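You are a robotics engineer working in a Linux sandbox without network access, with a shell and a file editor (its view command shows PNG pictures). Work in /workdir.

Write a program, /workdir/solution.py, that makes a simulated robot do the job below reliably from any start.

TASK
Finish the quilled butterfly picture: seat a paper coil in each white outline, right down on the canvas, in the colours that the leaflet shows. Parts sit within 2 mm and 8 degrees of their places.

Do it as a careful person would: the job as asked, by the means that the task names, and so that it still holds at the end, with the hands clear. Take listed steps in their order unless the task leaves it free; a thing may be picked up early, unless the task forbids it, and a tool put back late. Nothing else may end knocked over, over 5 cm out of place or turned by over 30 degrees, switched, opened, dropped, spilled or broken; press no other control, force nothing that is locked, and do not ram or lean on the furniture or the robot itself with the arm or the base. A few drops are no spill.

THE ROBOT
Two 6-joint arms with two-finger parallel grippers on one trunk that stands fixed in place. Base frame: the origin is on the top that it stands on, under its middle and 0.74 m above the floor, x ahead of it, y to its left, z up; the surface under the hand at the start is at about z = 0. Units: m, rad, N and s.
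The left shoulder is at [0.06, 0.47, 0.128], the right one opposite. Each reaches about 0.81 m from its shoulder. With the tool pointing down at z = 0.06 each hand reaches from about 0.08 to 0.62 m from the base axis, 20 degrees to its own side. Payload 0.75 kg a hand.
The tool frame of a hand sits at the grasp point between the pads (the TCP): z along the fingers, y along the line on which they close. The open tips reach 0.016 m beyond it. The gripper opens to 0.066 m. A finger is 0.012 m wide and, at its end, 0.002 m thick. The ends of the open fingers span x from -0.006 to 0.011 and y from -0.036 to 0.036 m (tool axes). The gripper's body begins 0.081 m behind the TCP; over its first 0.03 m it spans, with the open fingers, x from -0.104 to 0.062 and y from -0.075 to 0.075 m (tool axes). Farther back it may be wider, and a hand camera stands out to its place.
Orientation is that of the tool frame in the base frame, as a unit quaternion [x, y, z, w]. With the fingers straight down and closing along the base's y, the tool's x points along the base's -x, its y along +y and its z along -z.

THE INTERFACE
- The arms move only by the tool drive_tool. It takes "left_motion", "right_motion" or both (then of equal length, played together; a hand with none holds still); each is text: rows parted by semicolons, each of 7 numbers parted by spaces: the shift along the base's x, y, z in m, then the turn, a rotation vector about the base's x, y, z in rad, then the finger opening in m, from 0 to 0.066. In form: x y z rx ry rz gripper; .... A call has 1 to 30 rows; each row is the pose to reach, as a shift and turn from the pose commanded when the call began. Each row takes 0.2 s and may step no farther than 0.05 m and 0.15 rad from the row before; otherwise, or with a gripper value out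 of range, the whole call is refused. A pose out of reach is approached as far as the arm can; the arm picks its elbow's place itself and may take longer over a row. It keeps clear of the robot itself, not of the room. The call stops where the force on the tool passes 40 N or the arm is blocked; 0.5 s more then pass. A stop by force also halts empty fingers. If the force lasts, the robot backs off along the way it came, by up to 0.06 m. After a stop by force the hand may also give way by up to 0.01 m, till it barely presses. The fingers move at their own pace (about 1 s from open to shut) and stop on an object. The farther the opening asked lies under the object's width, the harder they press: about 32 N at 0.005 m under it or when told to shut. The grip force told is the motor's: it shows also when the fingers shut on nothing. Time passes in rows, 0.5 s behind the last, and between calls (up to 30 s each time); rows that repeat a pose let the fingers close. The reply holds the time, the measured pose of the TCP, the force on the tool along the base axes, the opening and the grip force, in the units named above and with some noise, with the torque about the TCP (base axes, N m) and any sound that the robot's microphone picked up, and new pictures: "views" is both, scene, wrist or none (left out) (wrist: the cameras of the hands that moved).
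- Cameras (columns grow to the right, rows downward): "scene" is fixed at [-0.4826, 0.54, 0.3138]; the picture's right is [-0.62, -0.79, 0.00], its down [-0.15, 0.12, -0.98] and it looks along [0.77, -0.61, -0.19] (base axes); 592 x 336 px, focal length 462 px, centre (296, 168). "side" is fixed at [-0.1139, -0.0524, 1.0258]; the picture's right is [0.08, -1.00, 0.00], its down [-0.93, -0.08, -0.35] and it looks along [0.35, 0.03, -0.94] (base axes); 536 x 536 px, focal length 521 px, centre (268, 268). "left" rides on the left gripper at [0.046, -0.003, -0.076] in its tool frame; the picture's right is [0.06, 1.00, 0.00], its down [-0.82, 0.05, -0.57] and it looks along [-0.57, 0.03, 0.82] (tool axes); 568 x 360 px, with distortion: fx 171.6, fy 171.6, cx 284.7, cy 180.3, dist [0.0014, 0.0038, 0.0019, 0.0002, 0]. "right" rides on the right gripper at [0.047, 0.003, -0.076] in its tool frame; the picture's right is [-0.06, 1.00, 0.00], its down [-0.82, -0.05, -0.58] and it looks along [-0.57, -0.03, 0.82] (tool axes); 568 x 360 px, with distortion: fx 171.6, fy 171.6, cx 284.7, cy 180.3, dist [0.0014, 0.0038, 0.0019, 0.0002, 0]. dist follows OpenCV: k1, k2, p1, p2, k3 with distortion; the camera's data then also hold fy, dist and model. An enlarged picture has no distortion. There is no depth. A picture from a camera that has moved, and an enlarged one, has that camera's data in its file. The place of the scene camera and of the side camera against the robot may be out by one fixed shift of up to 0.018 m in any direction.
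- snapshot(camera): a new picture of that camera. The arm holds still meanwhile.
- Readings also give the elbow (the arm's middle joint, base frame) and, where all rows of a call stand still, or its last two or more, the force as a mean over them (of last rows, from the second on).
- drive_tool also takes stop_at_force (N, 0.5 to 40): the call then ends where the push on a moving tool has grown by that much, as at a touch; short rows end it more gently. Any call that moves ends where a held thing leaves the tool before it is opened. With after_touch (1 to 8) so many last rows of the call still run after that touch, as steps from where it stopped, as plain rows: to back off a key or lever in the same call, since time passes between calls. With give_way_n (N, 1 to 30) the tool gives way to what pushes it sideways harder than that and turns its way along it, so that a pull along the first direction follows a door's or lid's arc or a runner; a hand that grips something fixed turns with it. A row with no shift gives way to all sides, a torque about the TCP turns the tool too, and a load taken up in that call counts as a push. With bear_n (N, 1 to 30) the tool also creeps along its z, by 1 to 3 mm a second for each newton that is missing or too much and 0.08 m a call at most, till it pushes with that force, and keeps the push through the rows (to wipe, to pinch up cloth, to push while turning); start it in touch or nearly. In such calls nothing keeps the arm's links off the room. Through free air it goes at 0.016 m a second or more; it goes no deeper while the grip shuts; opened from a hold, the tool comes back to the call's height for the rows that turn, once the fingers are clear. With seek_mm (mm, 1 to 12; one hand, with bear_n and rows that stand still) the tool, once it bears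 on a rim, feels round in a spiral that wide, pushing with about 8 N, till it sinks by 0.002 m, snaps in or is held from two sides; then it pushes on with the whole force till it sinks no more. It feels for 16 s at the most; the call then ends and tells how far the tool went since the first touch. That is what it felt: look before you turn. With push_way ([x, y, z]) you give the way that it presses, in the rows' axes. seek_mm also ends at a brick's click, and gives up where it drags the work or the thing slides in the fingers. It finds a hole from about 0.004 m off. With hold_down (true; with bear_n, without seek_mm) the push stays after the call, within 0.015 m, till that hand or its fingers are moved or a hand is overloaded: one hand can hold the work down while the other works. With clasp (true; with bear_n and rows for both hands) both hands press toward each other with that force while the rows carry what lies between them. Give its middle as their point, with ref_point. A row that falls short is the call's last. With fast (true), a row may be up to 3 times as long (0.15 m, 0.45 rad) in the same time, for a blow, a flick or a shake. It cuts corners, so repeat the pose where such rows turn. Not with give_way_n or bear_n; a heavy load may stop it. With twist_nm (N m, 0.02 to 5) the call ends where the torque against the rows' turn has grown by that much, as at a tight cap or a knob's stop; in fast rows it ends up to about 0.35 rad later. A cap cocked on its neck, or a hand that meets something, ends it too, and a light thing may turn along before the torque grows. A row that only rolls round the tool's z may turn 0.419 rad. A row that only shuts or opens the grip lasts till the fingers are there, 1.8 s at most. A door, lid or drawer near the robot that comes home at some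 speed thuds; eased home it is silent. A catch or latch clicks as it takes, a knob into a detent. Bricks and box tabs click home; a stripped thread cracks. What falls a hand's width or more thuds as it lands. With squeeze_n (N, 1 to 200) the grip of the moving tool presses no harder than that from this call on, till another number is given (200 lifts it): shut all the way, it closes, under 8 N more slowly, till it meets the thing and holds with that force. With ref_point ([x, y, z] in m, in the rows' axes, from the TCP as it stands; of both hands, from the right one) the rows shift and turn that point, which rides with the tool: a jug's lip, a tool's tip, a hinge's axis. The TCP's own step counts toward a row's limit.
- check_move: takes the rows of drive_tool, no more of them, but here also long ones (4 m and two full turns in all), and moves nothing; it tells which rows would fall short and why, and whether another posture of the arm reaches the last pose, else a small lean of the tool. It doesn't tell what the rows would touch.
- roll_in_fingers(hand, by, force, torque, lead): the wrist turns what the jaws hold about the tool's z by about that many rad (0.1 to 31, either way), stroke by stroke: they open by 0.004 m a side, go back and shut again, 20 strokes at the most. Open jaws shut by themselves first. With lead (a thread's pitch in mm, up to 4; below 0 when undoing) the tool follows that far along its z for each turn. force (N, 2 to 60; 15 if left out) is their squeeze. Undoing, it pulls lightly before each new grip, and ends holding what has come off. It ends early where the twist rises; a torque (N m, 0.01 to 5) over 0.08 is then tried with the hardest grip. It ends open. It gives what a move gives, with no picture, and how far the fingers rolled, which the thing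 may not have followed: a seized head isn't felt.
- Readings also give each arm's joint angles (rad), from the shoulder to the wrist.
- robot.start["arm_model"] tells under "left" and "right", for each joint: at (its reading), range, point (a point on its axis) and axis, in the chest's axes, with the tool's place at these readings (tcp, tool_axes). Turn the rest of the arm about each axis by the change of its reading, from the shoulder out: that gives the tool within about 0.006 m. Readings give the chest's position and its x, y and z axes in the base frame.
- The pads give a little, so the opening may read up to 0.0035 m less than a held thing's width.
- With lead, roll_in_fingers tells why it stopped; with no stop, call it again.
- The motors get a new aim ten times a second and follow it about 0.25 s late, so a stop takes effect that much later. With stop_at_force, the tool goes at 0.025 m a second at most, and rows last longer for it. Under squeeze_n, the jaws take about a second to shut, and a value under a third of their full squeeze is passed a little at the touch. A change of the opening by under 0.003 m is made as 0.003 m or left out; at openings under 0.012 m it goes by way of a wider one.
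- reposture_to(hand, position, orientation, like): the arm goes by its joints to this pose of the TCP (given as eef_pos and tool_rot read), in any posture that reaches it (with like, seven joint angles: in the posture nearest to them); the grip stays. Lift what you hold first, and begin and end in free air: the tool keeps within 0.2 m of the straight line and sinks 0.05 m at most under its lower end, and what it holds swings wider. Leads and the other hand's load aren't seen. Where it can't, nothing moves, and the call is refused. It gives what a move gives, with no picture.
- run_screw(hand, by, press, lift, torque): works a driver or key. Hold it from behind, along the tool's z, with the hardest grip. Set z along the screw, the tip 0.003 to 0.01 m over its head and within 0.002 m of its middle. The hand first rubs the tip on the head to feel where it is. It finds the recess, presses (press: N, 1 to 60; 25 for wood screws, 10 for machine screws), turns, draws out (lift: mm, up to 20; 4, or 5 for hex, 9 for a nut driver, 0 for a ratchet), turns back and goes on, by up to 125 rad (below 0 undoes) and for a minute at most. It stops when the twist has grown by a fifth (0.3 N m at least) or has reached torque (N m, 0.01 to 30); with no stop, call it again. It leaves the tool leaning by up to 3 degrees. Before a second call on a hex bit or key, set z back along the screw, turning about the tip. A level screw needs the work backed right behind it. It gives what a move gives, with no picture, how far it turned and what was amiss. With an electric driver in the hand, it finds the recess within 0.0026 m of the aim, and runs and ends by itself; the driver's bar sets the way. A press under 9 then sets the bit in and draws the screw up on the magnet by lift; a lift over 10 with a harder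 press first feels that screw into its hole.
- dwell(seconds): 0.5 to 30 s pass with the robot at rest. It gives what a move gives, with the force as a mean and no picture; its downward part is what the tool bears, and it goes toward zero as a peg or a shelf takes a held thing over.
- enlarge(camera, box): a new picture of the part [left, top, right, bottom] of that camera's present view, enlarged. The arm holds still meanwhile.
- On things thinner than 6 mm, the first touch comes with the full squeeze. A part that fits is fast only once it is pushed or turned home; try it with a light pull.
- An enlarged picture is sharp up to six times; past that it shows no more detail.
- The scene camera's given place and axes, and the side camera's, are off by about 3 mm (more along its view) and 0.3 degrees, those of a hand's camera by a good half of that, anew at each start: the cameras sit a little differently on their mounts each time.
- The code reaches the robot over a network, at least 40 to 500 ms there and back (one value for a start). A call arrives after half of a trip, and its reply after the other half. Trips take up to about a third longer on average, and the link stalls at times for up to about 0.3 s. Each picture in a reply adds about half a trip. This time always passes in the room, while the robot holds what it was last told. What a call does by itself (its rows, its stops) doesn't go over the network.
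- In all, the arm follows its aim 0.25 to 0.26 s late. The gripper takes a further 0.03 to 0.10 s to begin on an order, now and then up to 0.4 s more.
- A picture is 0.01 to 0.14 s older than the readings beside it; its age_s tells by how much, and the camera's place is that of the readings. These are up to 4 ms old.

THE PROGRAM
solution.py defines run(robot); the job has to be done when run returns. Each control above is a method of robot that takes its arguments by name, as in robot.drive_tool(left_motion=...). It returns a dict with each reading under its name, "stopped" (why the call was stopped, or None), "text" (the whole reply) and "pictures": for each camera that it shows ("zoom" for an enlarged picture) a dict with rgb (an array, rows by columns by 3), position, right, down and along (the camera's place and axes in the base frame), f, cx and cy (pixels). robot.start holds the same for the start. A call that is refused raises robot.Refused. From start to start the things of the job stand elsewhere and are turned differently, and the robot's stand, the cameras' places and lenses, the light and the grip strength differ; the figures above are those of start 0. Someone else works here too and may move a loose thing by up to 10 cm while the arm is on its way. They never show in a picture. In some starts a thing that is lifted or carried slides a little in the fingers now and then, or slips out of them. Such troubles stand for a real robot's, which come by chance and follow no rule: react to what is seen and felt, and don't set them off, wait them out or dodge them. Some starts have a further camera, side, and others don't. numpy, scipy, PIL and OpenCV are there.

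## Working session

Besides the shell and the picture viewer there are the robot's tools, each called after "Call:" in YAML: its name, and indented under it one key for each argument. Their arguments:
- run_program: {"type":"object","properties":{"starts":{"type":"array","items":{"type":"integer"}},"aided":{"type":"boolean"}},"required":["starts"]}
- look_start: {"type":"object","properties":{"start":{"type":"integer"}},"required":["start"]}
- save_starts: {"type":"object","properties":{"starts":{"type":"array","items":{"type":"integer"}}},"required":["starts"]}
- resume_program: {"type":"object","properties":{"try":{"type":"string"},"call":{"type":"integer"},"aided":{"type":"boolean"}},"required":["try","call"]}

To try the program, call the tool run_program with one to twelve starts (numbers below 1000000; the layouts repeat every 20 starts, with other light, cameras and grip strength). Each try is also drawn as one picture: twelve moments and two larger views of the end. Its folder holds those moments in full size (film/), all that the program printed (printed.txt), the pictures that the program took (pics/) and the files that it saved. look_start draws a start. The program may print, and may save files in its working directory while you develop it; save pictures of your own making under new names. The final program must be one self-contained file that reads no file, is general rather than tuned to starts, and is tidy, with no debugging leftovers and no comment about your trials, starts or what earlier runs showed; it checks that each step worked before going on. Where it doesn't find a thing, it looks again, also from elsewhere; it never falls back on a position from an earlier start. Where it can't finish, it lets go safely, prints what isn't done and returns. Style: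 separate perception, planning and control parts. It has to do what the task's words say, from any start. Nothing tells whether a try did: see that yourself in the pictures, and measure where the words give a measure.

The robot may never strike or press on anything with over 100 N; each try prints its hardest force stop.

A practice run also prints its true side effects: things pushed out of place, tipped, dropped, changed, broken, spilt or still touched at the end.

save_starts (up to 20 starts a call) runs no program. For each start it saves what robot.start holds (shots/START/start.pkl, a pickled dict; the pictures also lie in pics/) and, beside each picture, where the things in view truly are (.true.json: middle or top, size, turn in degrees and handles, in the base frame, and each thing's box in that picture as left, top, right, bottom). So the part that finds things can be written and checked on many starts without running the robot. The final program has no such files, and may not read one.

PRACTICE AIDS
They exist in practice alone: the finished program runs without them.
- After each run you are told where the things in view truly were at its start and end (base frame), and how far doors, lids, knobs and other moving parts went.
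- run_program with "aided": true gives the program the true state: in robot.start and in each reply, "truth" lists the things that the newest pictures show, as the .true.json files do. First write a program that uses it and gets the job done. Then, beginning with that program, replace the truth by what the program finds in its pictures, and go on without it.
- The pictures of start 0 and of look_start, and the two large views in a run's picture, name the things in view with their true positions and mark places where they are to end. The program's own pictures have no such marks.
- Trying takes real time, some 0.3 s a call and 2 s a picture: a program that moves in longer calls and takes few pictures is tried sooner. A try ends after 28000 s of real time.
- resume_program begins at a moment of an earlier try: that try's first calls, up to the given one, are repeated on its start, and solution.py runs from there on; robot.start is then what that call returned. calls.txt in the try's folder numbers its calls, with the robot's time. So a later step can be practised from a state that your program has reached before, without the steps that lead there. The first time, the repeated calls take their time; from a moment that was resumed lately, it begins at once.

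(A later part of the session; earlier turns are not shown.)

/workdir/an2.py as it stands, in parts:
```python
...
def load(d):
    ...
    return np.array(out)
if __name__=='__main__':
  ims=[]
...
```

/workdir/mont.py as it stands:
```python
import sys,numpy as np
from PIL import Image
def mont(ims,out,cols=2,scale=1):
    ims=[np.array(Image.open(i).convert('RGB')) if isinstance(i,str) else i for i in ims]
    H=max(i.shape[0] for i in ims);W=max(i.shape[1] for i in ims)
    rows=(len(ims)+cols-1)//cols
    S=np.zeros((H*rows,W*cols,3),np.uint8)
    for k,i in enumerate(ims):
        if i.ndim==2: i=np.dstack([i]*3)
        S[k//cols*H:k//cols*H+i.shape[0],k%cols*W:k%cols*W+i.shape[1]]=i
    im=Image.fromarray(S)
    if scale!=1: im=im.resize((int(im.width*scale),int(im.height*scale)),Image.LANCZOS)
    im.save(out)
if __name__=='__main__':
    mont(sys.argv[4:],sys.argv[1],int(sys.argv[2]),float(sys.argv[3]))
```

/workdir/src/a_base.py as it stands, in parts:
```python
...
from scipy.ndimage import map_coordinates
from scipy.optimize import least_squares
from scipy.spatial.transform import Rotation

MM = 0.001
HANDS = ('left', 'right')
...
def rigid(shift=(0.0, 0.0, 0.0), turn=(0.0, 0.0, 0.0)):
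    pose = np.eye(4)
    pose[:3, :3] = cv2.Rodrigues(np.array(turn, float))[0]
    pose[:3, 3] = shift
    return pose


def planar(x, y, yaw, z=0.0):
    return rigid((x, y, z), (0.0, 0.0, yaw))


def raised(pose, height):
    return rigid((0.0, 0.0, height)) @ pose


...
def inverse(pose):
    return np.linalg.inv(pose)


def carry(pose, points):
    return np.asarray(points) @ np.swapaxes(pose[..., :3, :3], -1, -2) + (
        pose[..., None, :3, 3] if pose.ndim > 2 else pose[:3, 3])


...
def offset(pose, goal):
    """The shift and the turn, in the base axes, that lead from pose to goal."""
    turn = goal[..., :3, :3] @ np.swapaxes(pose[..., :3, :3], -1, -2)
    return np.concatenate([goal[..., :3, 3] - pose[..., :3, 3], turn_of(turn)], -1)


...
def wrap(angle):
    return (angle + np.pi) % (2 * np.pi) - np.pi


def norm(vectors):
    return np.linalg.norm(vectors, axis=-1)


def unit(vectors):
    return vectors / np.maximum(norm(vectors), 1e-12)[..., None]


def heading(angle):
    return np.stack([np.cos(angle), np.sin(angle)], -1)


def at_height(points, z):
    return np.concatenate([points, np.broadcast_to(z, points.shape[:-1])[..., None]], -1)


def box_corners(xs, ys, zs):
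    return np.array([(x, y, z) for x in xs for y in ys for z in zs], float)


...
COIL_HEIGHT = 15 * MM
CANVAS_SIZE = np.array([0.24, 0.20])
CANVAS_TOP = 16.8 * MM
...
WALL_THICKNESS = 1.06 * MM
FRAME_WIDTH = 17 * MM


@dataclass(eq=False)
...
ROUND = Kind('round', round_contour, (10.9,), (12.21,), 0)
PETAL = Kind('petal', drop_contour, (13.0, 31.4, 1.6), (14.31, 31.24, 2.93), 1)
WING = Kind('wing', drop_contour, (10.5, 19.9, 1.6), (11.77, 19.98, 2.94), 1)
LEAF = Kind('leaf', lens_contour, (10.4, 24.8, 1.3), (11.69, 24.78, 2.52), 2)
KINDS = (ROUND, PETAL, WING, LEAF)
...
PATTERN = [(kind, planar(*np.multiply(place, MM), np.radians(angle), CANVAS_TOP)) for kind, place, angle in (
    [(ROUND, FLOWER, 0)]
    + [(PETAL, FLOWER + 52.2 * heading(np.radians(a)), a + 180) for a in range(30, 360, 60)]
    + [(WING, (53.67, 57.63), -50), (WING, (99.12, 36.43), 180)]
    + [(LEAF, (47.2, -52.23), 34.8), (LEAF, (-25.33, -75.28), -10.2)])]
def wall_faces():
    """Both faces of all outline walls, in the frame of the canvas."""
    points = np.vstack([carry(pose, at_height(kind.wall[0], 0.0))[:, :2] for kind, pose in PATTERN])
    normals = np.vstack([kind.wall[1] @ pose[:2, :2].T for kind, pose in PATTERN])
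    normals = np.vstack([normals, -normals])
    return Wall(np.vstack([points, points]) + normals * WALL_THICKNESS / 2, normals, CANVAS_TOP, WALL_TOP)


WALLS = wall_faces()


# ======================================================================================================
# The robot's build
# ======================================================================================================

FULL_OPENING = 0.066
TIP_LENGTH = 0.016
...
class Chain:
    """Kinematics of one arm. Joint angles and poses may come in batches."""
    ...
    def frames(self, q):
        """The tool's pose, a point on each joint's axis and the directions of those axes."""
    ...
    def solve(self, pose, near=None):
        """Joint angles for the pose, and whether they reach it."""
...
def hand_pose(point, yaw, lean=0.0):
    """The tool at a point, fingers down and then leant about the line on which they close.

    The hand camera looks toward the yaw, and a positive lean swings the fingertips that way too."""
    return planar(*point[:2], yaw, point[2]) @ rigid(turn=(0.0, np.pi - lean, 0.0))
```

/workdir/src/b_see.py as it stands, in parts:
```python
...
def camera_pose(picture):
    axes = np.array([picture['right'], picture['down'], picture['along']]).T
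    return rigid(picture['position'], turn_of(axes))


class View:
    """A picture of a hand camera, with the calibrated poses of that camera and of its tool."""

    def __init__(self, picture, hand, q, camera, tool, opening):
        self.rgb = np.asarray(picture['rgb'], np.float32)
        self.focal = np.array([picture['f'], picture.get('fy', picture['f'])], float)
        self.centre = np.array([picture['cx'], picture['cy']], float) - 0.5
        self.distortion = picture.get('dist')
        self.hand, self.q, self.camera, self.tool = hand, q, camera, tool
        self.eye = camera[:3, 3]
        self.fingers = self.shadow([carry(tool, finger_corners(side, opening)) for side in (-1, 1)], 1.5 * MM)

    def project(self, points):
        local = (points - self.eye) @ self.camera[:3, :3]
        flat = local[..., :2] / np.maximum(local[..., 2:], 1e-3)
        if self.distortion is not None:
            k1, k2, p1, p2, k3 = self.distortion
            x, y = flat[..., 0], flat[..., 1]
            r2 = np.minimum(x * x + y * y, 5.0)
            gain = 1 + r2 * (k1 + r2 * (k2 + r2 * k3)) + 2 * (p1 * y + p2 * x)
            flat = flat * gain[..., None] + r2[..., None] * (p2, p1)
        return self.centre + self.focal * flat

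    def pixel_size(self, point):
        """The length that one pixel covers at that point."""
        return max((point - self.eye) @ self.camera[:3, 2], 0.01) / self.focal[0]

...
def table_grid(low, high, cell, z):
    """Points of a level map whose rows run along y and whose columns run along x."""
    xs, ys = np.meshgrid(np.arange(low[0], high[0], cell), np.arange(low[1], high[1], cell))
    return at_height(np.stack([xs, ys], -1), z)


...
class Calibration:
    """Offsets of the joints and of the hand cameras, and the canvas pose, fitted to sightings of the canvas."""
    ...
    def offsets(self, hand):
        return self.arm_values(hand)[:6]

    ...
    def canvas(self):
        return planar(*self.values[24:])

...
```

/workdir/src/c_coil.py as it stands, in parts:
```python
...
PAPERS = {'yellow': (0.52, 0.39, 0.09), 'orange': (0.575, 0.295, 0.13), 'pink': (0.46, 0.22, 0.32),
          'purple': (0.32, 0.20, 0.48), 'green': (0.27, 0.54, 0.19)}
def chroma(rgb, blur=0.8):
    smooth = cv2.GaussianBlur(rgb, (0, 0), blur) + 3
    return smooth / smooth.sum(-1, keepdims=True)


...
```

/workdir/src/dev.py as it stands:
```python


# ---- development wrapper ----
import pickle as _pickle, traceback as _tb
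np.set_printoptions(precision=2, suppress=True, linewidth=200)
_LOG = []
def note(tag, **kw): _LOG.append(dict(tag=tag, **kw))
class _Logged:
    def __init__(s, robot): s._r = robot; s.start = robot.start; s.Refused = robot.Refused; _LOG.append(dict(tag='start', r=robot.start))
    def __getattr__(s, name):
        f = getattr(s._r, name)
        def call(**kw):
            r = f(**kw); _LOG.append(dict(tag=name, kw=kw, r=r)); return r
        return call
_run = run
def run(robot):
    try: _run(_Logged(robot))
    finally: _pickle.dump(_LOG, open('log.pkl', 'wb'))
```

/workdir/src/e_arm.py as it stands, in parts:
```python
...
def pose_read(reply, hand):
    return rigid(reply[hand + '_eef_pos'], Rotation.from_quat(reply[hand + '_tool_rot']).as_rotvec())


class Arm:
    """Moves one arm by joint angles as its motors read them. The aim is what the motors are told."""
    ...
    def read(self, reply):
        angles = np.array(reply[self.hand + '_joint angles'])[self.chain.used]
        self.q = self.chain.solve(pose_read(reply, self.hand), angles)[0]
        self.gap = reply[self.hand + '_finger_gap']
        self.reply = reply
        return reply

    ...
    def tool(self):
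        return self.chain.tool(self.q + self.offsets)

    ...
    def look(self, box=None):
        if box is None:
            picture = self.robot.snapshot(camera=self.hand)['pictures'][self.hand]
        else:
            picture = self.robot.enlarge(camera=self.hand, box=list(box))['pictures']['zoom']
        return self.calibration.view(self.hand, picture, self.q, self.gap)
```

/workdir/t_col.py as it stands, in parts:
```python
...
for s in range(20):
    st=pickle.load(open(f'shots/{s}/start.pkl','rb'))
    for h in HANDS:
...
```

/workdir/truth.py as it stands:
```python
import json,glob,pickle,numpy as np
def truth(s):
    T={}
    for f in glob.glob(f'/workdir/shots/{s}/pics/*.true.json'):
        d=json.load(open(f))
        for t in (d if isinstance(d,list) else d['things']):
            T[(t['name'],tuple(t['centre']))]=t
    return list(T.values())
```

```bash
cd /workdir; cat > src/x2.py <<'EOF'

import re
def run(robot):
    st=robot.start
    cal=Calibration({h:Chain(st,h) for h in HANDS},{h:inverse(pose_read(st,h))@camera_pose(st['pictures'][h]) for h in HANDS})
    arms={h:Arm(robot,h,cal) for h in HANDS}
    for h,sg in(('left',1),('right',-1)):
      a=arms[h];home=a.chain.tool(a.aim)
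      def probe(P,tag):
        rows=offset(home,np.array(P))
        r=robot.check_move(**{h+'_motion':';'.join(' '.join('%.6f'%v for v in (*row,.04)) for row in rows)})
        print(h,tag,re.sub(r'(row \d+), [\d, ]+',r'\1.. ',r['text'])[-210:])
      for s2 in(1,-1):
            probe([hand_pose(np.r_[a.chain.shoulder[:2]+.3*heading(-s2*sg*az),.15],-s2*sg*az) for az in np.radians(np.arange(60,90,1))],('arc',s2))
      for az in(85,100,120,150):
        T=hand_pose(np.r_[a.chain.shoulder[:2]+.25*heading(-sg*np.radians(az)),.15],-sg*1.2)
        try:
            r=robot.reposture_to(hand=h,position=T[:3,3].tolist(),orientation=Rotation.from_matrix(T[:3,:3]).as_quat().tolist())
            print(h,az,r[h+'_eef_pos'],r[h+'_joint angles'],r['stopped'])
        except robot.Refused as e: print(h,az,'refused',e)
      robot.reposture_to(hand=h,position=[.25,.3*sg,.2],orientation=[0,1,0,0])
    robot.enlarge(camera='scene',box=[0,100,400,330])
    if 'side' in st['pictures']: robot.snapshot(camera='side')
EOF
cat src/a_base.py src/b_see.py src/c_coil.py src/e_arm.py src/x2.py src/dev.py > solution.py; python3 -c "import solution"
```

```text
(no output)
```

Call:
run_program:
  starts: [11]
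  aided: true

```text
start 11: the program ran to its end; ended at 6 s after 16 calls; force stops 0; side effects: none; picture: runs/013_start11/film.png
truly, at the start (base frame, m): round coil middle [0.088, 0.223, 0.008], turned 60.0 degrees; petal coil middle [0.312, 0.272, 0.008], turned 178.0 degrees; petal coil middle [0.231, 0.281, 0.008], turned -147.0 degrees; petal coil middle [-0.018, -0.164, 0.008], turned 13.0 degrees; petal coil middle [0.028, 0.195, 0.008], turned -92.0 degrees; petal coil middle [0.125, -0.292, 0.008], turned -19.0 degrees; petal coil middle [0.296, 0.215, 0.008], turned 70.0 degrees; leaf coil middle [0.357, -0.158, 0.008], turned 173.0 degrees; leaf coil middle [0.293, -0.249, 0.008], turned 155.0 degrees; wing coil middle [0.178, -0.211, 0.008], turned 4.0 degrees; wing coil middle [0.227, -0.439, 0.008], turned 123.0 degrees; leaflet middle [0.506, -0.089, 0.133], turned -92.0 degrees; outlined canvas middle [0.18, -0.03, 0.011], turned -90.0 degrees; dye tub middle [0.61, 0.27, 0.027], turned -105.0 degrees; ribbon reel middle [0.6, -0.39, 0.011], turned -90.0 degrees
truly, at the end (base frame, m): round coil middle [0.088, 0.223, 0.008], turned 60.0 degrees; petal coil middle [0.312, 0.272, 0.008], turned 178.0 degrees; petal coil middle [0.231, 0.281, 0.008], turned -147.0 degrees; petal coil middle [-0.018, -0.164, 0.008], turned 13.0 degrees; petal coil middle [0.028, 0.195, 0.008], turned -92.0 degrees; petal coil middle [0.125, -0.292, 0.008], turned -19.0 degrees; petal coil middle [0.296, 0.215, 0.008], turned 70.0 degrees; leaf coil middle [0.357, -0.158, 0.008], turned 173.0 degrees; leaf coil middle [0.293, -0.249, 0.008], turned 155.0 degrees; wing coil middle [0.178, -0.211, 0.008], turned 4.0 degrees;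 wing coil middle [0.227, -0.439, 0.008], turned 123.0 degrees; outlined canvas middle [0.18, -0.03, 0.011], turned -90.0 degrees; leaflet middle [0.506, -0.089, 0.133], turned -92.0 degrees; quilling class sign middle [0.58, 0.42, 0.036], turned -74.0 degrees; dye tub middle [0.61, 0.27, 0.027], turned -105.0 degrees; ribbon reel middle [0.6, -0.39, 0.011], turned -90.0 degrees
left ('arc', 1) 19.. (row 19: the arm would meet the robot's body; short by 0.004 m and 0.017 rad; no clear posture reaches the last pose from here; it does with the tool turned by [-0.017, 0.524, 0.0] rad about the base axes)
left ('arc', -1) left hand would fall short: row 7.. (row 7: the arm would meet the robot's body; short by 0.007 m and 0.017 rad; no clear posture reaches the last pose from here)
left 85 refused it found no way there; nothing moved
left 100 refused it found no way there; nothing moved
left 120 refused it found no way there; nothing moved
left 150 refused it found no way there; nothing moved
right ('arc', 1)  19.. (row 19: the arm would meet the robot's body; short by 0.003 m and 0.017 rad; no clear posture reaches the last pose from here; it does with the tool turned by [0.017, 0.524, 0.0] rad about the base axes)
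right ('arc', -1) right hand would fall short: row 7.. (row 7: the arm would meet the robot's body; short by 0.007 m and 0.017 rad; no clear posture reaches the last pose from here)
right 85 refused it found no way there; nothing moved
right 100 refused it found no way there; nothing moved
right 120 refused it found no way there; nothing moved
right 150 refused it found no way there; nothing moved
```

```bash
cd /workdir; cat runs/013_start11/printed.txt | cut -c1-330; ls runs/013_start11/pics
```

```text
left ('arc', 1) 19.. (row 19: the arm would meet the robot's body; short by 0.004 m and 0.017 rad; no clear posture reaches the last pose from here; it does with the tool turned by [-0.017, 0.524, 0.0] rad about the base axes)
left ('arc', -1) left hand would fall short: row 7.. (row 7: the arm would meet the robot's body; short by 0.007 m and 0.017 rad; no clear posture reaches the last pose from here)
left 85 refused it found no way there; nothing moved
left 100 refused it found no way there; nothing moved
left 120 refused it found no way there; nothing moved
left 150 refused it found no way there; nothing moved
right ('arc', 1)  19.. (row 19: the arm would meet the robot's body; short by 0.003 m and 0.017 rad; no clear posture reaches the last pose from here; it does with the tool turned by [0.017, 0.524, 0.0] rad about the base axes)
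right ('arc', -1) right hand would fall short: row 7.. (row 7: the arm would meet the robot's body; short by 0.007 m and 0.017 rad; no clear posture reaches the last pose from here)
right 85 refused it found no way there; nothing moved
right 100 refused it found no way there; nothing moved
right 120 refused it found no way there; nothing moved
right 150 refused it found no way there; nothing moved
000_left.json
000_left.png
000_right.json
000_right.png
000_scene.json
000_scene.png
000_side.json
000_side.png
016_zoom.json
016_zoom.png
017_side.json
017_side.png
```

```bash
cd /workdir; python3 mont.py v/a.png 2 1.5 runs/013_start11/pics/016_zoom.png runs/013_start11/pics/017_side.png
```

```text
(no output)
```

View /workdir/v/a.png

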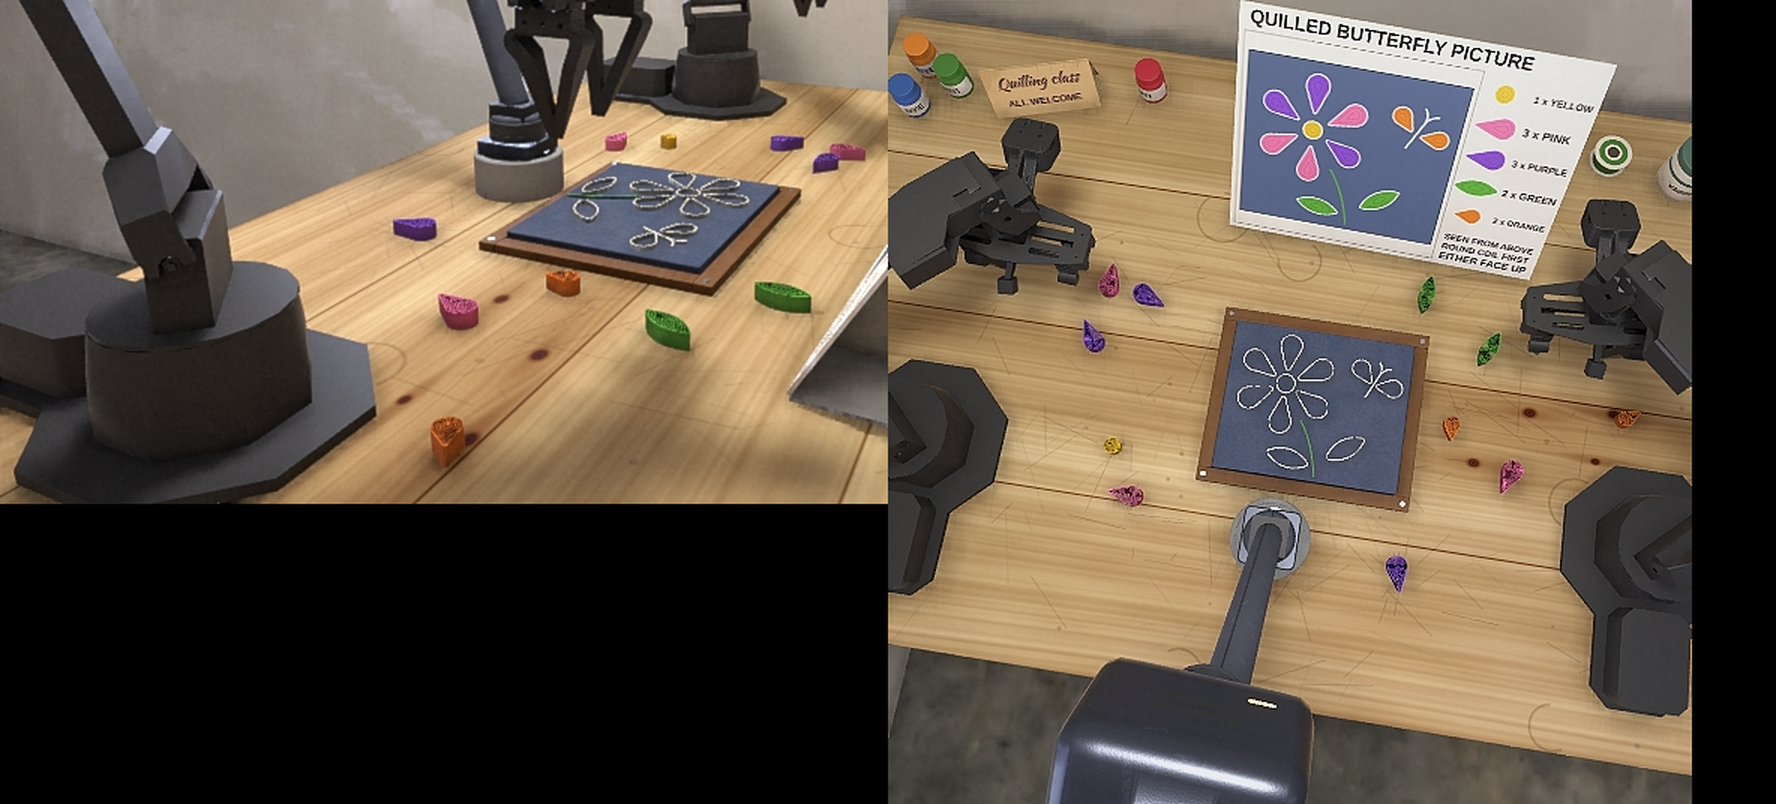

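```bash
cd /workdir; python3 - <<'EOF'
s=open('src/a_base.py').read()
s=s.replace("from scipy.optimize import least_squares\n","from scipy.optimize import least_squares, linear_sum_assignment\nfrom scipy.spatial import ConvexHull\n")
open('src/a_base.py','w').write(s)
s=open('src/b_see.py').read()
a=s.index("    def project(self, points):");b=s.index("    def pixel_size")
s=s[:a]+'''    def project(self, points):
        local = (points - self.eye) @ self.camera[:3, :3]
        return self.centre + self.focal * local[..., :2] / np.maximum(local[..., 2:], 1e-3)

    def cast(self, pixels, z):
        """Where the rays through the pixels meet the level plane at that height."""
        rays = at_height((pixels - self.centre) / self.focal, 1.0) @ self.camera[:3, :3].T
        return self.eye + rays * (z - self.eye[2]) / np.minimum(rays[..., 2:], -1e-3)

'''+s[b:]
s=s.replace("        self.focal = np.array([picture['f'], picture.get('fy', picture['f'])], float)\n","        self.focal = float(picture['f'])\n").replace("        self.distortion = picture.get('dist')\n","").replace("focal[0]","focal")
s=s.replace('"""A picture of a hand camera, with','"""An enlarged picture of a hand camera, with')
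open('src/b_see.py','w').write(s)
EOF
cat > src/d_plan.py <<'EOF'


# ======================================================================================================
# Planning: what is in the way, and which postures are good
# ======================================================================================================

def solid(corners):
    """The faces of the convex hull of the corners, as rows of outward normal and offset."""
    return np.unique(ConvexHull(corners).equations.round(6), axis=0)


def post(foot, top, radius):
    ring = radius * at_height(heading(np.arange(10) * np.pi / 5), 0.0)
    return solid(np.vstack([ring + foot, ring + top]))


def distance_to(faces, points):
    return (points @ faces[:, :3].T + faces[:, 3]).max(-1)


def along_edges(corners, count):
    """Points on the closed line through the corners."""
    corners = np.array(corners, float)
    return np.linspace(corners, np.roll(corners, -1, 0), count, endpoint=False).reshape(-1, 3)


TRUNK = [post((0, 0, -0.01), (0, 0, 0.085), 0.05), post((0, 0, 0.07), (-0.1, 0, 0.5), 0.028)]
HAND_BODY = np.vstack([
    along_edges([(-0.03, -0.075, -0.081), (0.03, -0.075, -0.081), (0.03, 0.075, -0.081), (-0.03, 0.075, -0.081)], 5),
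    along_edges([(-0.104, -0.025, -0.085), (-0.06, -0.025, -0.081), (-0.06, 0.025, -0.081), (-0.104, 0.025, -0.085)], 2),
    box_corners((0.04,), (-0.016, 0.0, 0.016), (-0.066,)), box_corners((0.062,), (-0.016, 0.0, 0.016), (-0.075, -0.11)),
    box_corners((-0.03, 0.03), (-0.075, 0.075), (-0.111,)), box_corners((-0.104,), (-0.025, 0.025), (-0.14,)),
    box_corners((-0.04, 0.04), (-0.04, 0.04), (-0.16, -0.23))])
FINGER = np.vstack([np.linspace((x0, y0, TIP_LENGTH), (x1, y1, -0.058), 7)
                    for x0, x1 in ((-0.005, -0.024), (0.007, 0.026)) for y0, y1 in ((0.0, 0.0), (0.002, 0.034))])
SWING_LIMITS = np.radians([-64.0, 76.2])
FOREARM_RADIUS = 0.04
TRAVEL_HEIGHT = 0.048
NO_WAY = 1e3


class Space:
    """Judges true postures of the arms against what stands on the table."""

    def __init__(self, scene, calibration):
        self.scene, self.calibration = scene, calibration

    def clearance(self, hand, q, opening, spare=None):
        """The least distance of the fingers, and of the rest of the hand and the forearm, from anything."""
        chain = self.calibration.chains[hand]
        tool, joints, _ = chain.frames(q)
        half = np.broadcast_to(opening, q.shape[:-1])[..., None, None] / 2 * (0, 1, 0)
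        fingers = carry(tool, np.concatenate([FINGER + half, (FINGER + half) * (1, -1, 1)], -2))
        forearm = np.moveaxis(np.linspace(joints[..., 4, :], joints[..., 2, :], 6)[:4], 0, -2)
        points = np.concatenate([fingers, carry(tool, HAND_BODY), forearm], -2)
        x, y = chain.shoulder[:2]
        mount = [post((x, y, -0.01), (x, y, 0.012), 0.115), post((x, y, 0.0), (x, y, 0.2), 0.068)]
        distance = points[..., 2].copy()
        for faces in TRUNK + mount + self.scene.fixtures():
            distance = np.minimum(distance, distance_to(faces, points))
        for coil in self.scene.coils:
            if coil is not spare:
                near = norm(points - coil.pose[:3, 3]) < 0.06
                distance[near] = np.minimum(distance[near], coil.distance(points[near]))
        distance[..., -4:] -= FOREARM_RADIUS
        return distance[..., :2 * len(FINGER)].min(-1), distance[..., 2 * len(FINGER):].min(-1)

    def strain(self, hand, q):
        """A cost that grows toward the joints' limits and toward the stretched elbow and wrist."""
        chain = self.calibration.chains[hand]
        read = q - self.calibration.offsets(hand)
        room = np.minimum(read - chain.limits[:, 0], chain.limits[:, 1] - read)
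        room[..., 0] = 8 * np.minimum(read[..., 0] - SWING_LIMITS[0], SWING_LIMITS[1] - read[..., 0]) + 0.08
        room[..., 2] = np.minimum(room[..., 2], read[..., 2] - 0.5)
        room[..., 4] = np.minimum(room[..., 4], read[..., 4] - 0.2)
        return np.where(room.min(-1) > 0.08, (np.clip(1 - room / 0.35, 0, 1) ** 2).sum(-1), NO_WAY)

    def rate(self, hand, poses, opening, spare=None, margin=0.0):
        """The posture for each tool pose, and its cost."""
        q, reached = self.calibration.chains[hand].solve(poses)
        cost = np.where(reached, self.strain(hand, q), NO_WAY)
        fit = cost < NO_WAY
        fingers, body = self.clearance(hand, q[fit], np.broadcast_to(opening, fit.shape)[fit], spare)
        cost[fit] += np.where((fingers > 1 * MM + margin) & (body > 3 * MM + margin),
                              4 * np.clip(1 - (body - margin) / 0.02, 0, 1) ** 2, NO_WAY)
        return q, cost

    def sweep(self, hand, first, last, count=10):
        """Postures from first to last, with the tool's height and its distance from the shoulder running evenly."""
        chain = self.calibration.chains[hand]
        q = np.linspace(first, last, count)
        tools = chain.tool(q)
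        arms = tools[:, :2, 3] - chain.shoulder[:2]
        tools[:, :2, 3] = chain.shoulder[:2] + unit(arms) * np.linspace(norm(arms[0]), norm(arms[-1]), count)[:, None]
        tools[:, 2, 3] = np.linspace(tools[0, 2, 3], tools[-1, 2, 3], count)
        even, reached = chain.solve(tools, q)
        good = reached.all() and (self.strain(hand, even[1:-1]) < NO_WAY).all()
        return even if good else q

    def route(self, hand, first, last, opening, spare=None):
        """Postures that lead clear of everything from first to last, as well as can be."""
        chain = self.calibration.chains[hand]
        side = np.sign(chain.shoulder[1])
        hub = chain.solve(hand_pose(np.array([0.25, 0.22 * side, 0.13]), 0.0))[0]
        hub[5] = (first[5] + last[5]) / 2

        def lifted(q, height):
            above, reached = chain.solve(raised(chain.tool(q), height), q)
            return above if reached else q

        ends = np.minimum(*self.clearance(hand, np.array([first, last]), opening, spare))
        wanted, best = min(0.015, ends.min() - 2 * MM), (-np.inf, None)
        for height, via in ((0.0, []), (0.03, []), (0.08, []), (0.0, [hub]), (0.06, [hub])):
            stops = [first] + ([lifted(first, height)] + via + [lifted(last, height)] if height else via) + [last]
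            way = np.vstack([self.sweep(hand, a, b, int(np.abs(a - b).max() / 0.12) + 3)[1:]
                             for a, b in zip(stops, stops[1:])])
            clear = np.minimum(*self.clearance(hand, way, opening, spare)).min()
            if clear >= wanted:
                return way
            best = max(best, (clear, way), key=lambda option: option[0])
        return best[1] if best[0] > 0 else None

    def viewpoints(self, hand, point, distance, yaw=None, lean=0.0, opening=FULL_OPENING, near=None):
        """Postures, best first, from which the hand camera sees the point clear of the fingers."""
        yaws, leans = (grid.ravel() for grid in np.meshgrid(np.arange(-12, 12) * np.pi / 12, np.arange(-3, 9) * 0.15))
        sight = self.calibration.mount(hand)[:3, 3] + distance * np.array([-np.sin(0.11), 0.0, np.cos(0.11)])
        poses = np.array([hand_pose(point, *turn) for turn in zip(yaws, leans)]) @ rigid(-sight)
        q, cost = self.rate(hand, poses, opening, margin=0.02)
        cost += 6 * (leans - lean) ** 2
        if yaw is not None:
            cost += 2 * wrap(yaws - yaw) ** 2
        if near is not None:
            cost += 0.1 * np.abs(q - near).max(-1)
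        return [q[i] for i in np.argsort(cost)[:5] if cost[i] < NO_WAY]


# ======================================================================================================
# Planning: grasps, and which coil goes where
# ======================================================================================================

@dataclass(eq=False)
class Grasp:
    """A way to hold a coil: the tool's pose in the coil's frame, and the opening that clears the coil."""
    grip: np.ndarray
    opening: float
    cost: float


def make_grasp(kind, yaw, lean, tip_height, cost, lengthwise=False):
    """The pads meet the coil where it is widest, or at its two ends; the fingers end tip_height over its foot."""
    points = kind.body.points
    middle = np.array([(points[:, 0].min() + points[:, 0].max()) / 2 if lengthwise else 0.0, 0.0, 0.0])
    grip = hand_pose(middle, yaw, lean) @ rigid((-0.001 - 0.005 * np.sin(lean), 0.0, 3.5 * MM - TIP_LENGTH))
    grip = raised(grip, tip_height - carry(grip, FINGER)[:, 2].min())
    span = 2 * np.abs(carry(inverse(grip), kind.body.corners())[:, 1]).max()
    return Grasp(grip, min(span + 0.013, FULL_OPENING), cost + 5 * lean ** 2)


def seating_grasps(kind):
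    """Grasps that leave the lower half of the coil free to enter its outline."""
    leans = (-0.5, -0.4, -0.3, -0.15, 0.0, 0.15, 0.3, 0.4, 0.5)
    across = (0.0, np.pi) if kind.symmetry else np.arange(8) * np.pi / 4
    grasps = [make_grasp(kind, yaw, lean, 8 * MM, 0.0) for yaw in across for lean in leans]
    if kind.symmetry:
        grasps += [make_grasp(kind, yaw, lean, 8 * MM, 5.0, True) for yaw in (-np.pi / 2, np.pi / 2) for lean in leans]
    return grasps


def fetching_grasps(kind):
    """Grasps that only have to bring a coil to a better place. Askew ones turn the coil as they close."""
    leans = np.r_[-0.6:0.61:0.15, 0.68:1.01:0.04]
    if not kind.symmetry:
        return [make_grasp(kind, yaw, lean, 5.5 * MM, 0.0) for yaw in np.arange(12) * np.pi / 6 for lean in leans]
    askew = np.arange(-4, 5) * (0.1 if kind is LEAF else 0.19)
    return ([make_grasp(kind, side + turn, lean, 5.5 * MM, 8 * turn ** 2 * (3 if kind is LEAF else 1))
             for side in (0.0, np.pi) for turn in askew for lean in leans]
            + [make_grasp(kind, side + turn, lean, 5.5 * MM, 3.0 + 20 * turn ** 2, True)
               for side in (-np.pi / 2, np.pi / 2) for turn in (-0.15, 0.0, 0.15) for lean in leans])


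SEATING_GRASPS = {kind: seating_grasps(kind) for kind in KINDS}
FETCHING_GRASPS = {kind: fetching_grasps(kind) for kind in KINDS}


def equivalents(kind):
    """The turns that leave a coil of this kind looking the same."""
    count = kind.symmetry or 8
    return np.array([planar(0, 0, 2 * np.pi * k / count) for k in range(count)])


@dataclass
class Move:
    """One hand takes a coil and sets it down at the goal, which is an outline or a place on the way to it."""
    cost: float
    coil: object
    hand: str
    grasp: Grasp
    goal: np.ndarray
    outline: object = None


class Planner:
    RELAY_COST = 2.0

    def __init__(self, scene, space):
        self.scene, self.space = scene, space

    def costs(self, hand, grasps, poses, coil, release=False):
        """The cost of each grasp (rows) on the coil at each pose (columns), with room to rise from it."""
        tools = poses[None] @ np.array([grasp.grip for grasp in grasps])[:, None]
        openings = np.array([grasp.opening - release * 0.005 for grasp in grasps])[:, None]
        q, cost = self.space.rate(hand, tools, openings, coil)
        fit = cost < NO_WAY
        if fit.any():
            tools[..., 2, 3] += np.maximum(TRAVEL_HEIGHT - poses[:, 2, 3], 0.02)
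            above, reached = self.space.calibration.chains[hand].solve(tools[fit], q[fit])
            cost[fit] += np.where(reached, 0.5 * self.space.strain(hand, above), NO_WAY)
        return np.where(cost < NO_WAY / 2, cost, NO_WAY)

    def seatings(self, coil, outline):
        """For each hand, the cost of each seating grasp at the outline and the pose in which it seats the coil."""
        goals = self.scene.place_of(outline) @ equivalents(coil.kind)
        grasps = SEATING_GRASPS[coil.kind]
        table = {}
        for hand in HANDS:
            cost = self.costs(hand, grasps, goals, coil, release=True)
            table[hand] = (cost.min(1) + [grasp.cost for grasp in grasps], goals[cost.argmin(1)])
        return table

    def direct_moves(self, coil, outline):
        grasps = SEATING_GRASPS[coil.kind]
        moves = []
        for hand, (seat, goals) in self.seatings(coil, outline).items():
            cost = seat + self.costs(hand, grasps, coil.pose[None], coil)[:, 0]
            moves += [Move(cost[i], coil, hand, grasps[i], goals[i], outline) for i in np.flatnonzero(cost < NO_WAY)]
        return sorted(moves, key=lambda move: move.cost)

    def relay_moves(self, coil, outline):
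        """Moves to a free place from which the coil can be seated, or failing that, to one nearer the middle."""
        spots = self.scene.free_spots(coil)
        if not len(spots):
            return []
        poses = np.array([planar(x, y, yaw, z) for x, y, z in spots for yaw in np.arange(12) * np.pi / 6])
        onward = 30 + 50 * norm(poses[:, :2, 3] - (0.27, 0.0))
        for hand, (seat, _) in self.seatings(coil, outline).items():
            best = [i for i in np.argsort(seat)[:4] if seat[i] < NO_WAY]
            if best:
                again = self.costs(hand, [SEATING_GRASPS[coil.kind][i] for i in best], poses, coil)
                onward = np.minimum(onward, (again + seat[best, None]).min(0))
        grasps = FETCHING_GRASPS[coil.kind]
        moves = []
        for hand in HANDS:
            take = self.costs(hand, grasps, coil.pose[None], coil)[:, 0] + [grasp.cost for grasp in grasps]
            best = [i for i in np.argsort(take)[:6] if take[i] < NO_WAY]
            if best:
                cost = self.costs(hand, [grasps[i] for i in best], poses, coil, release=True) + take[best, None]
                cost += onward + self.RELAY_COST + 10 * poses[:, 2, 3] + norm(poses[:, :2, 3] - coil.pose[:2, 3])
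                moves += [Move(row.min(), coil, hand, grasps[i], poses[row.argmin()])
                          for i, row in zip(best, cost) if row.min() < NO_WAY]
        return moves

    def next_moves(self, coils, outlines):
        """Pairs coils with outlines and gives, best first, the moves for the pair that is easiest now."""
        direct = {(i, j): self.direct_moves(coil, outline)
                  for i, coil in enumerate(coils) for j, outline in enumerate(outlines) if outline.takes(coil)}
        costs = np.full((len(coils), len(outlines)), NO_WAY)
        for (i, j), moves in direct.items():
            costs[i, j] = min(moves[0].cost if moves else NO_WAY, self.RELAY_COST + 1) + 10 * coils[i].failures
        pairs = [pair for pair in zip(*linear_sum_assignment(costs)) if pair in direct]
        for i, j in sorted(pairs, key=lambda pair: costs[pair]):
            moves = direct[i, j]
            if not moves or moves[0].cost > self.RELAY_COST:
                moves = moves + self.relay_moves(coils[i], outlines[j])
            yield from sorted(moves, key=lambda move: move.cost)[:8]
EOF
cat > src/c2_scene.py <<'EOF'


# ======================================================================================================
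# What is known of the table
# ======================================================================================================

@dataclass(eq=False)
class Coil:
    kind: Kind
    colour: str
    pose: np.ndarray
    failures: int = 0

    @property
    def middle(self):
        return carry(self.pose, (self.kind.body.points[:, 0].mean(), 0.0, COIL_HEIGHT / 2))

    def corners(self):
        return carry(self.pose, self.kind.body.corners())

    def distance(self, points):
        local, body = carry(inverse(self.pose), points), self.kind.body
        beside = (local[..., :2] @ body.normals.T - (body.points * body.normals).sum(1)).max(-1)
        return np.maximum(beside, local[..., 2] - COIL_HEIGHT)


@dataclass(eq=False)
class Outline:
    kind: Kind
    pose: np.ndarray
    colour: str = None
    coil: Coil = None

    def takes(self, coil):
        return (coil.kind, coil.colour) == (self.kind, self.colour)


@dataclass
class Scene:
    calibration: Calibration
    outlines: list = field(default_factory=lambda: [Outline(kind, pose) for kind, pose in PATTERN])
    coils: list = field(default_factory=list)
    leaflet: np.ndarray = None

    def place_of(self, outline):
        return self.calibration.canvas @ outline.pose

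    def fixtures(self):
        """The canvas and the leaflet as solids."""
        half, outer = CANVAS_SIZE / 2, CANVAS_SIZE / 2 + FRAME_WIDTH
        boxes = [box_corners((-half[0], half[0]), (-half[1], half[1]), (0.0, CANVAS_TOP)),
                 box_corners((-outer[0], outer[0]), (-outer[1], outer[1]), (0.0, FRAME_TOP))]
        solids = [solid(carry(self.calibration.canvas, box)) for box in boxes]
        return solids + ([] if self.leaflet is None else [solid(carry(self.leaflet, LEAFLET_CORNERS))])

    def free_spots(self, coil):
        """Places on the table or on the bare canvas with room for the coil and the fingers, from the middle out."""
        spots = table_grid((0.1, -0.3), (0.45, 0.3), 0.01, 0.0).reshape(-1, 3)
        local = carry(inverse(self.calibration.canvas), spots)[:, :2]
        beyond = (np.abs(local) - CANVAS_SIZE / 2).max(1)
        walls = norm(local[:, None] - np.vstack([WALLS.points[::4], TRIMMINGS])).min(1)
        radius = norm(coil.kind.body.points).max() + 4 * MM
        spots[:, 2] = np.where(beyond < 0, CANVAS_TOP, 0.0) + self.calibration.canvas[2, 3] * (beyond < 0)
        free = np.where(beyond < 0, (walls > radius) & (beyond < -0.02), beyond > FRAME_WIDTH + radius)
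        for faces in self.fixtures()[2:]:
            free &= distance_to(faces, spots) > radius + 0.01
        for other in self.coils:
            if other is not coil:
                free &= other.distance(spots + (0, 0, 0.005)) > radius + 0.006
        chosen = []
        for spot in spots[free][np.argsort(norm(spots[free, :2] - (0.27, 0.0)))]:
            if len(chosen) < 24 and all(norm(spot - other) > 0.045 for other in chosen):
                chosen.append(spot)
        return np.array(chosen)
EOF
python3 - <<'EOF'
s=open('/workdir/src/a_base.py').read()
s=s.replace("FRAME_WIDTH = 17 * MM\n","FRAME_WIDTH = 17 * MM\nFRAME_TOP = 12 * MM\n")
s=s.replace("WALLS = wall_faces()\n","""WALLS = wall_faces()
# The stem and the butterfly's body: raised lines that hold no coil.
TRIMMINGS = MM * np.vstack([np.linspace((-8, -30), (12, -90), 12), np.linspace((66, 20), (86, 72), 10)])

# The leaflet leans on its stand. Its origin is the middle of its foot, with x to its right and y away.
LEAFLET_CORNERS = np.array([(x, y, z) for x in (-0.21, 0.21) for y, z in ((0, 0), (0.193, 0), (0.135, 0.265), (0.193, 0.265))])
""")
open('/workdir/src/a_base.py','w').write(s)
EOF
cat > t_plan.py <<'EOF'
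from truth import *
import sys,time
exec(''.join(open('src/'+f+'.py').read() for f in('a_base','b_see','c_coil','c2_scene','d_plan')))
np.set_printoptions(precision=3,suppress=True,linewidth=200)
KN={'round coil':ROUND,'petal coil':PETAL,'wing coil':WING,'leaf coil':LEAF}
def pose_read(reply, hand): return rigid(reply[hand + '_eef_pos'], Rotation.from_quat(reply[hand + '_tool_rot']).as_rotvec())
def build(s,off=0):
    st=pickle.load(open(f'shots/{s}/start.pkl','rb'));T=truth(s)
    cal=Calibration({h:Chain(st,h) for h in HANDS},{h:inverse(pose_read(st,h))@camera_pose(st['pictures'][h]) for h in HANDS})
    cal.values[[0,12]]=np.radians(off)
    c=[t for t in T if t['name']=='outlined canvas'][0]['centre'];cal.values[24:27]=c[0],c[1],-np.pi/2
    sc=Scene(cal);l=[t for t in T if t['name']=='leaflet'][0];sc.leaflet=planar(*l['centre'][:2],np.radians(l['yaw']))@rigid((0,-.0965,0))
    for o,col in zip(sc.outlines,['yellow','pink','purple','purple','pink','pink','purple','orange','orange','green','green']): o.colour=col
    for t in T:
        if t['name'] in KN:
            k=KN[t['name']];P=planar(*t['centre'][:2],np.radians(t['yaw']))@rigid((-{PETAL:.01,WING:.0055}.get(k,0),0,0))
            col={ROUND:'yellow',WING:'orange',LEAF:'green'}.get(k)
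            if col is None:
                votes=[]
                for cam in('side','scene','left','right'):
                    if cam not in st['pictures']:continue
                    for u in json.load(open(f'shots/{s}/pics/000_{cam}.true.json'))['things']:
                        if u['centre']==t['centre']:
                            b=np.clip(u['box'],0,None);x=chroma(st['pictures'][cam]['rgb'].astype(np.float32))[b[1]:b[3],b[0]:b[2]].reshape(-1,3)
                            votes.append([(norm(x-PAPERS[n])<.06).sum() for n in('pink','purple')])
                col=('pink','purple')[np.sum(votes,0).argmax()]
            sc.coils.append(Coil(k,col,P))
    return sc,cal
if __name__=='__main__':
  off=float(sys.argv[1])
  for s in map(int,sys.argv[2:]):
    sc,cal=build(s,off);sp=Space(sc,cal);pl=Planner(sc,sp);out=[];t0=time.time()
    for step in range(25):
        todo=[o for o in sc.outlines if o.coil is None]
        if not todo:break
        if todo[0].kind is ROUND: todo=todo[:1]
        loose=[c for c in sc.coils if all(o.coil is not c for o in sc.outlines)]
        m=next(pl.next_moves(loose,todo),None)
        if m is None: out.append('STUCK '+str([(c.kind.name,c.pose[:2,3]) for c in loose]));break
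        z=m.grasp.grip[:3,2];lean=np.arcsin(m.grasp.grip[2,0])
        ya=np.degrees(np.arctan2(-m.grasp.grip[0,1],m.grasp.grip[1,1]))
        if m.cost>1 or not m.outline: out.append('%s%s %s>%s c%.1f y%.0f l%.2f'%(m.hand[0],m.coil.kind.name[0],m.coil.pose[:2,3],sc.outlines.index(m.outline) if m.outline else m.goal[:3,3],m.cost,ya,-lean))
        m.coil.pose=m.goal
        if m.outline: m.outline.coil=m.coil
    print(s,'steps',step,'%.0fs'%(time.time()-t0));print('    '+'\n    '.join(out))
EOF
export OMP_NUM_THREADS=1; (python3 t_plan.py 0 0 1 2 3 4 5 6 7 8 9 > v/p1.txt 2>&1 & python3 t_plan.py 0 10 11 12 13 14 15 16 17 18 19 > v/p2.txt 2>&1; wait); cat v/p1.txt v/p2.txt
```

```text
Traceback (most recent call last):
  File "/workdir/t_plan.py", line 32, in <module>
    sc,cal=build(s,off);sp=Space(sc,cal);pl=Planner(sc,sp);out=[];t0=time.time()
           ~~~~~^^^^^^^
  File "/workdir/t_plan.py", line 24, in build
    b=np.clip(u['box'],0,None);x=chroma(st['pictures'][cam]['rgb'].astype(np.float32))[b[1]:b[3],b[0]:b[2]].reshape(-1,3)
              ~^^^^^^^
KeyError: 'box'
Traceback (most recent call last):
  File "/workdir/t_plan.py", line 32, in <module>
    sc,cal=build(s,off);sp=Space(sc,cal);pl=Planner(sc,sp);out=[];t0=time.time()
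           ~~~~~^^^^^^^
  File "/workdir/t_plan.py", line 24, in build
    b=np.clip(u['box'],0,None);x=chroma(st['pictures'][cam]['rgb'].astype(np.float32))[b[1]:b[3],b[0]:b[2]].reshape(-1,3)
              ~^^^^^^^
KeyError: 'box'
```

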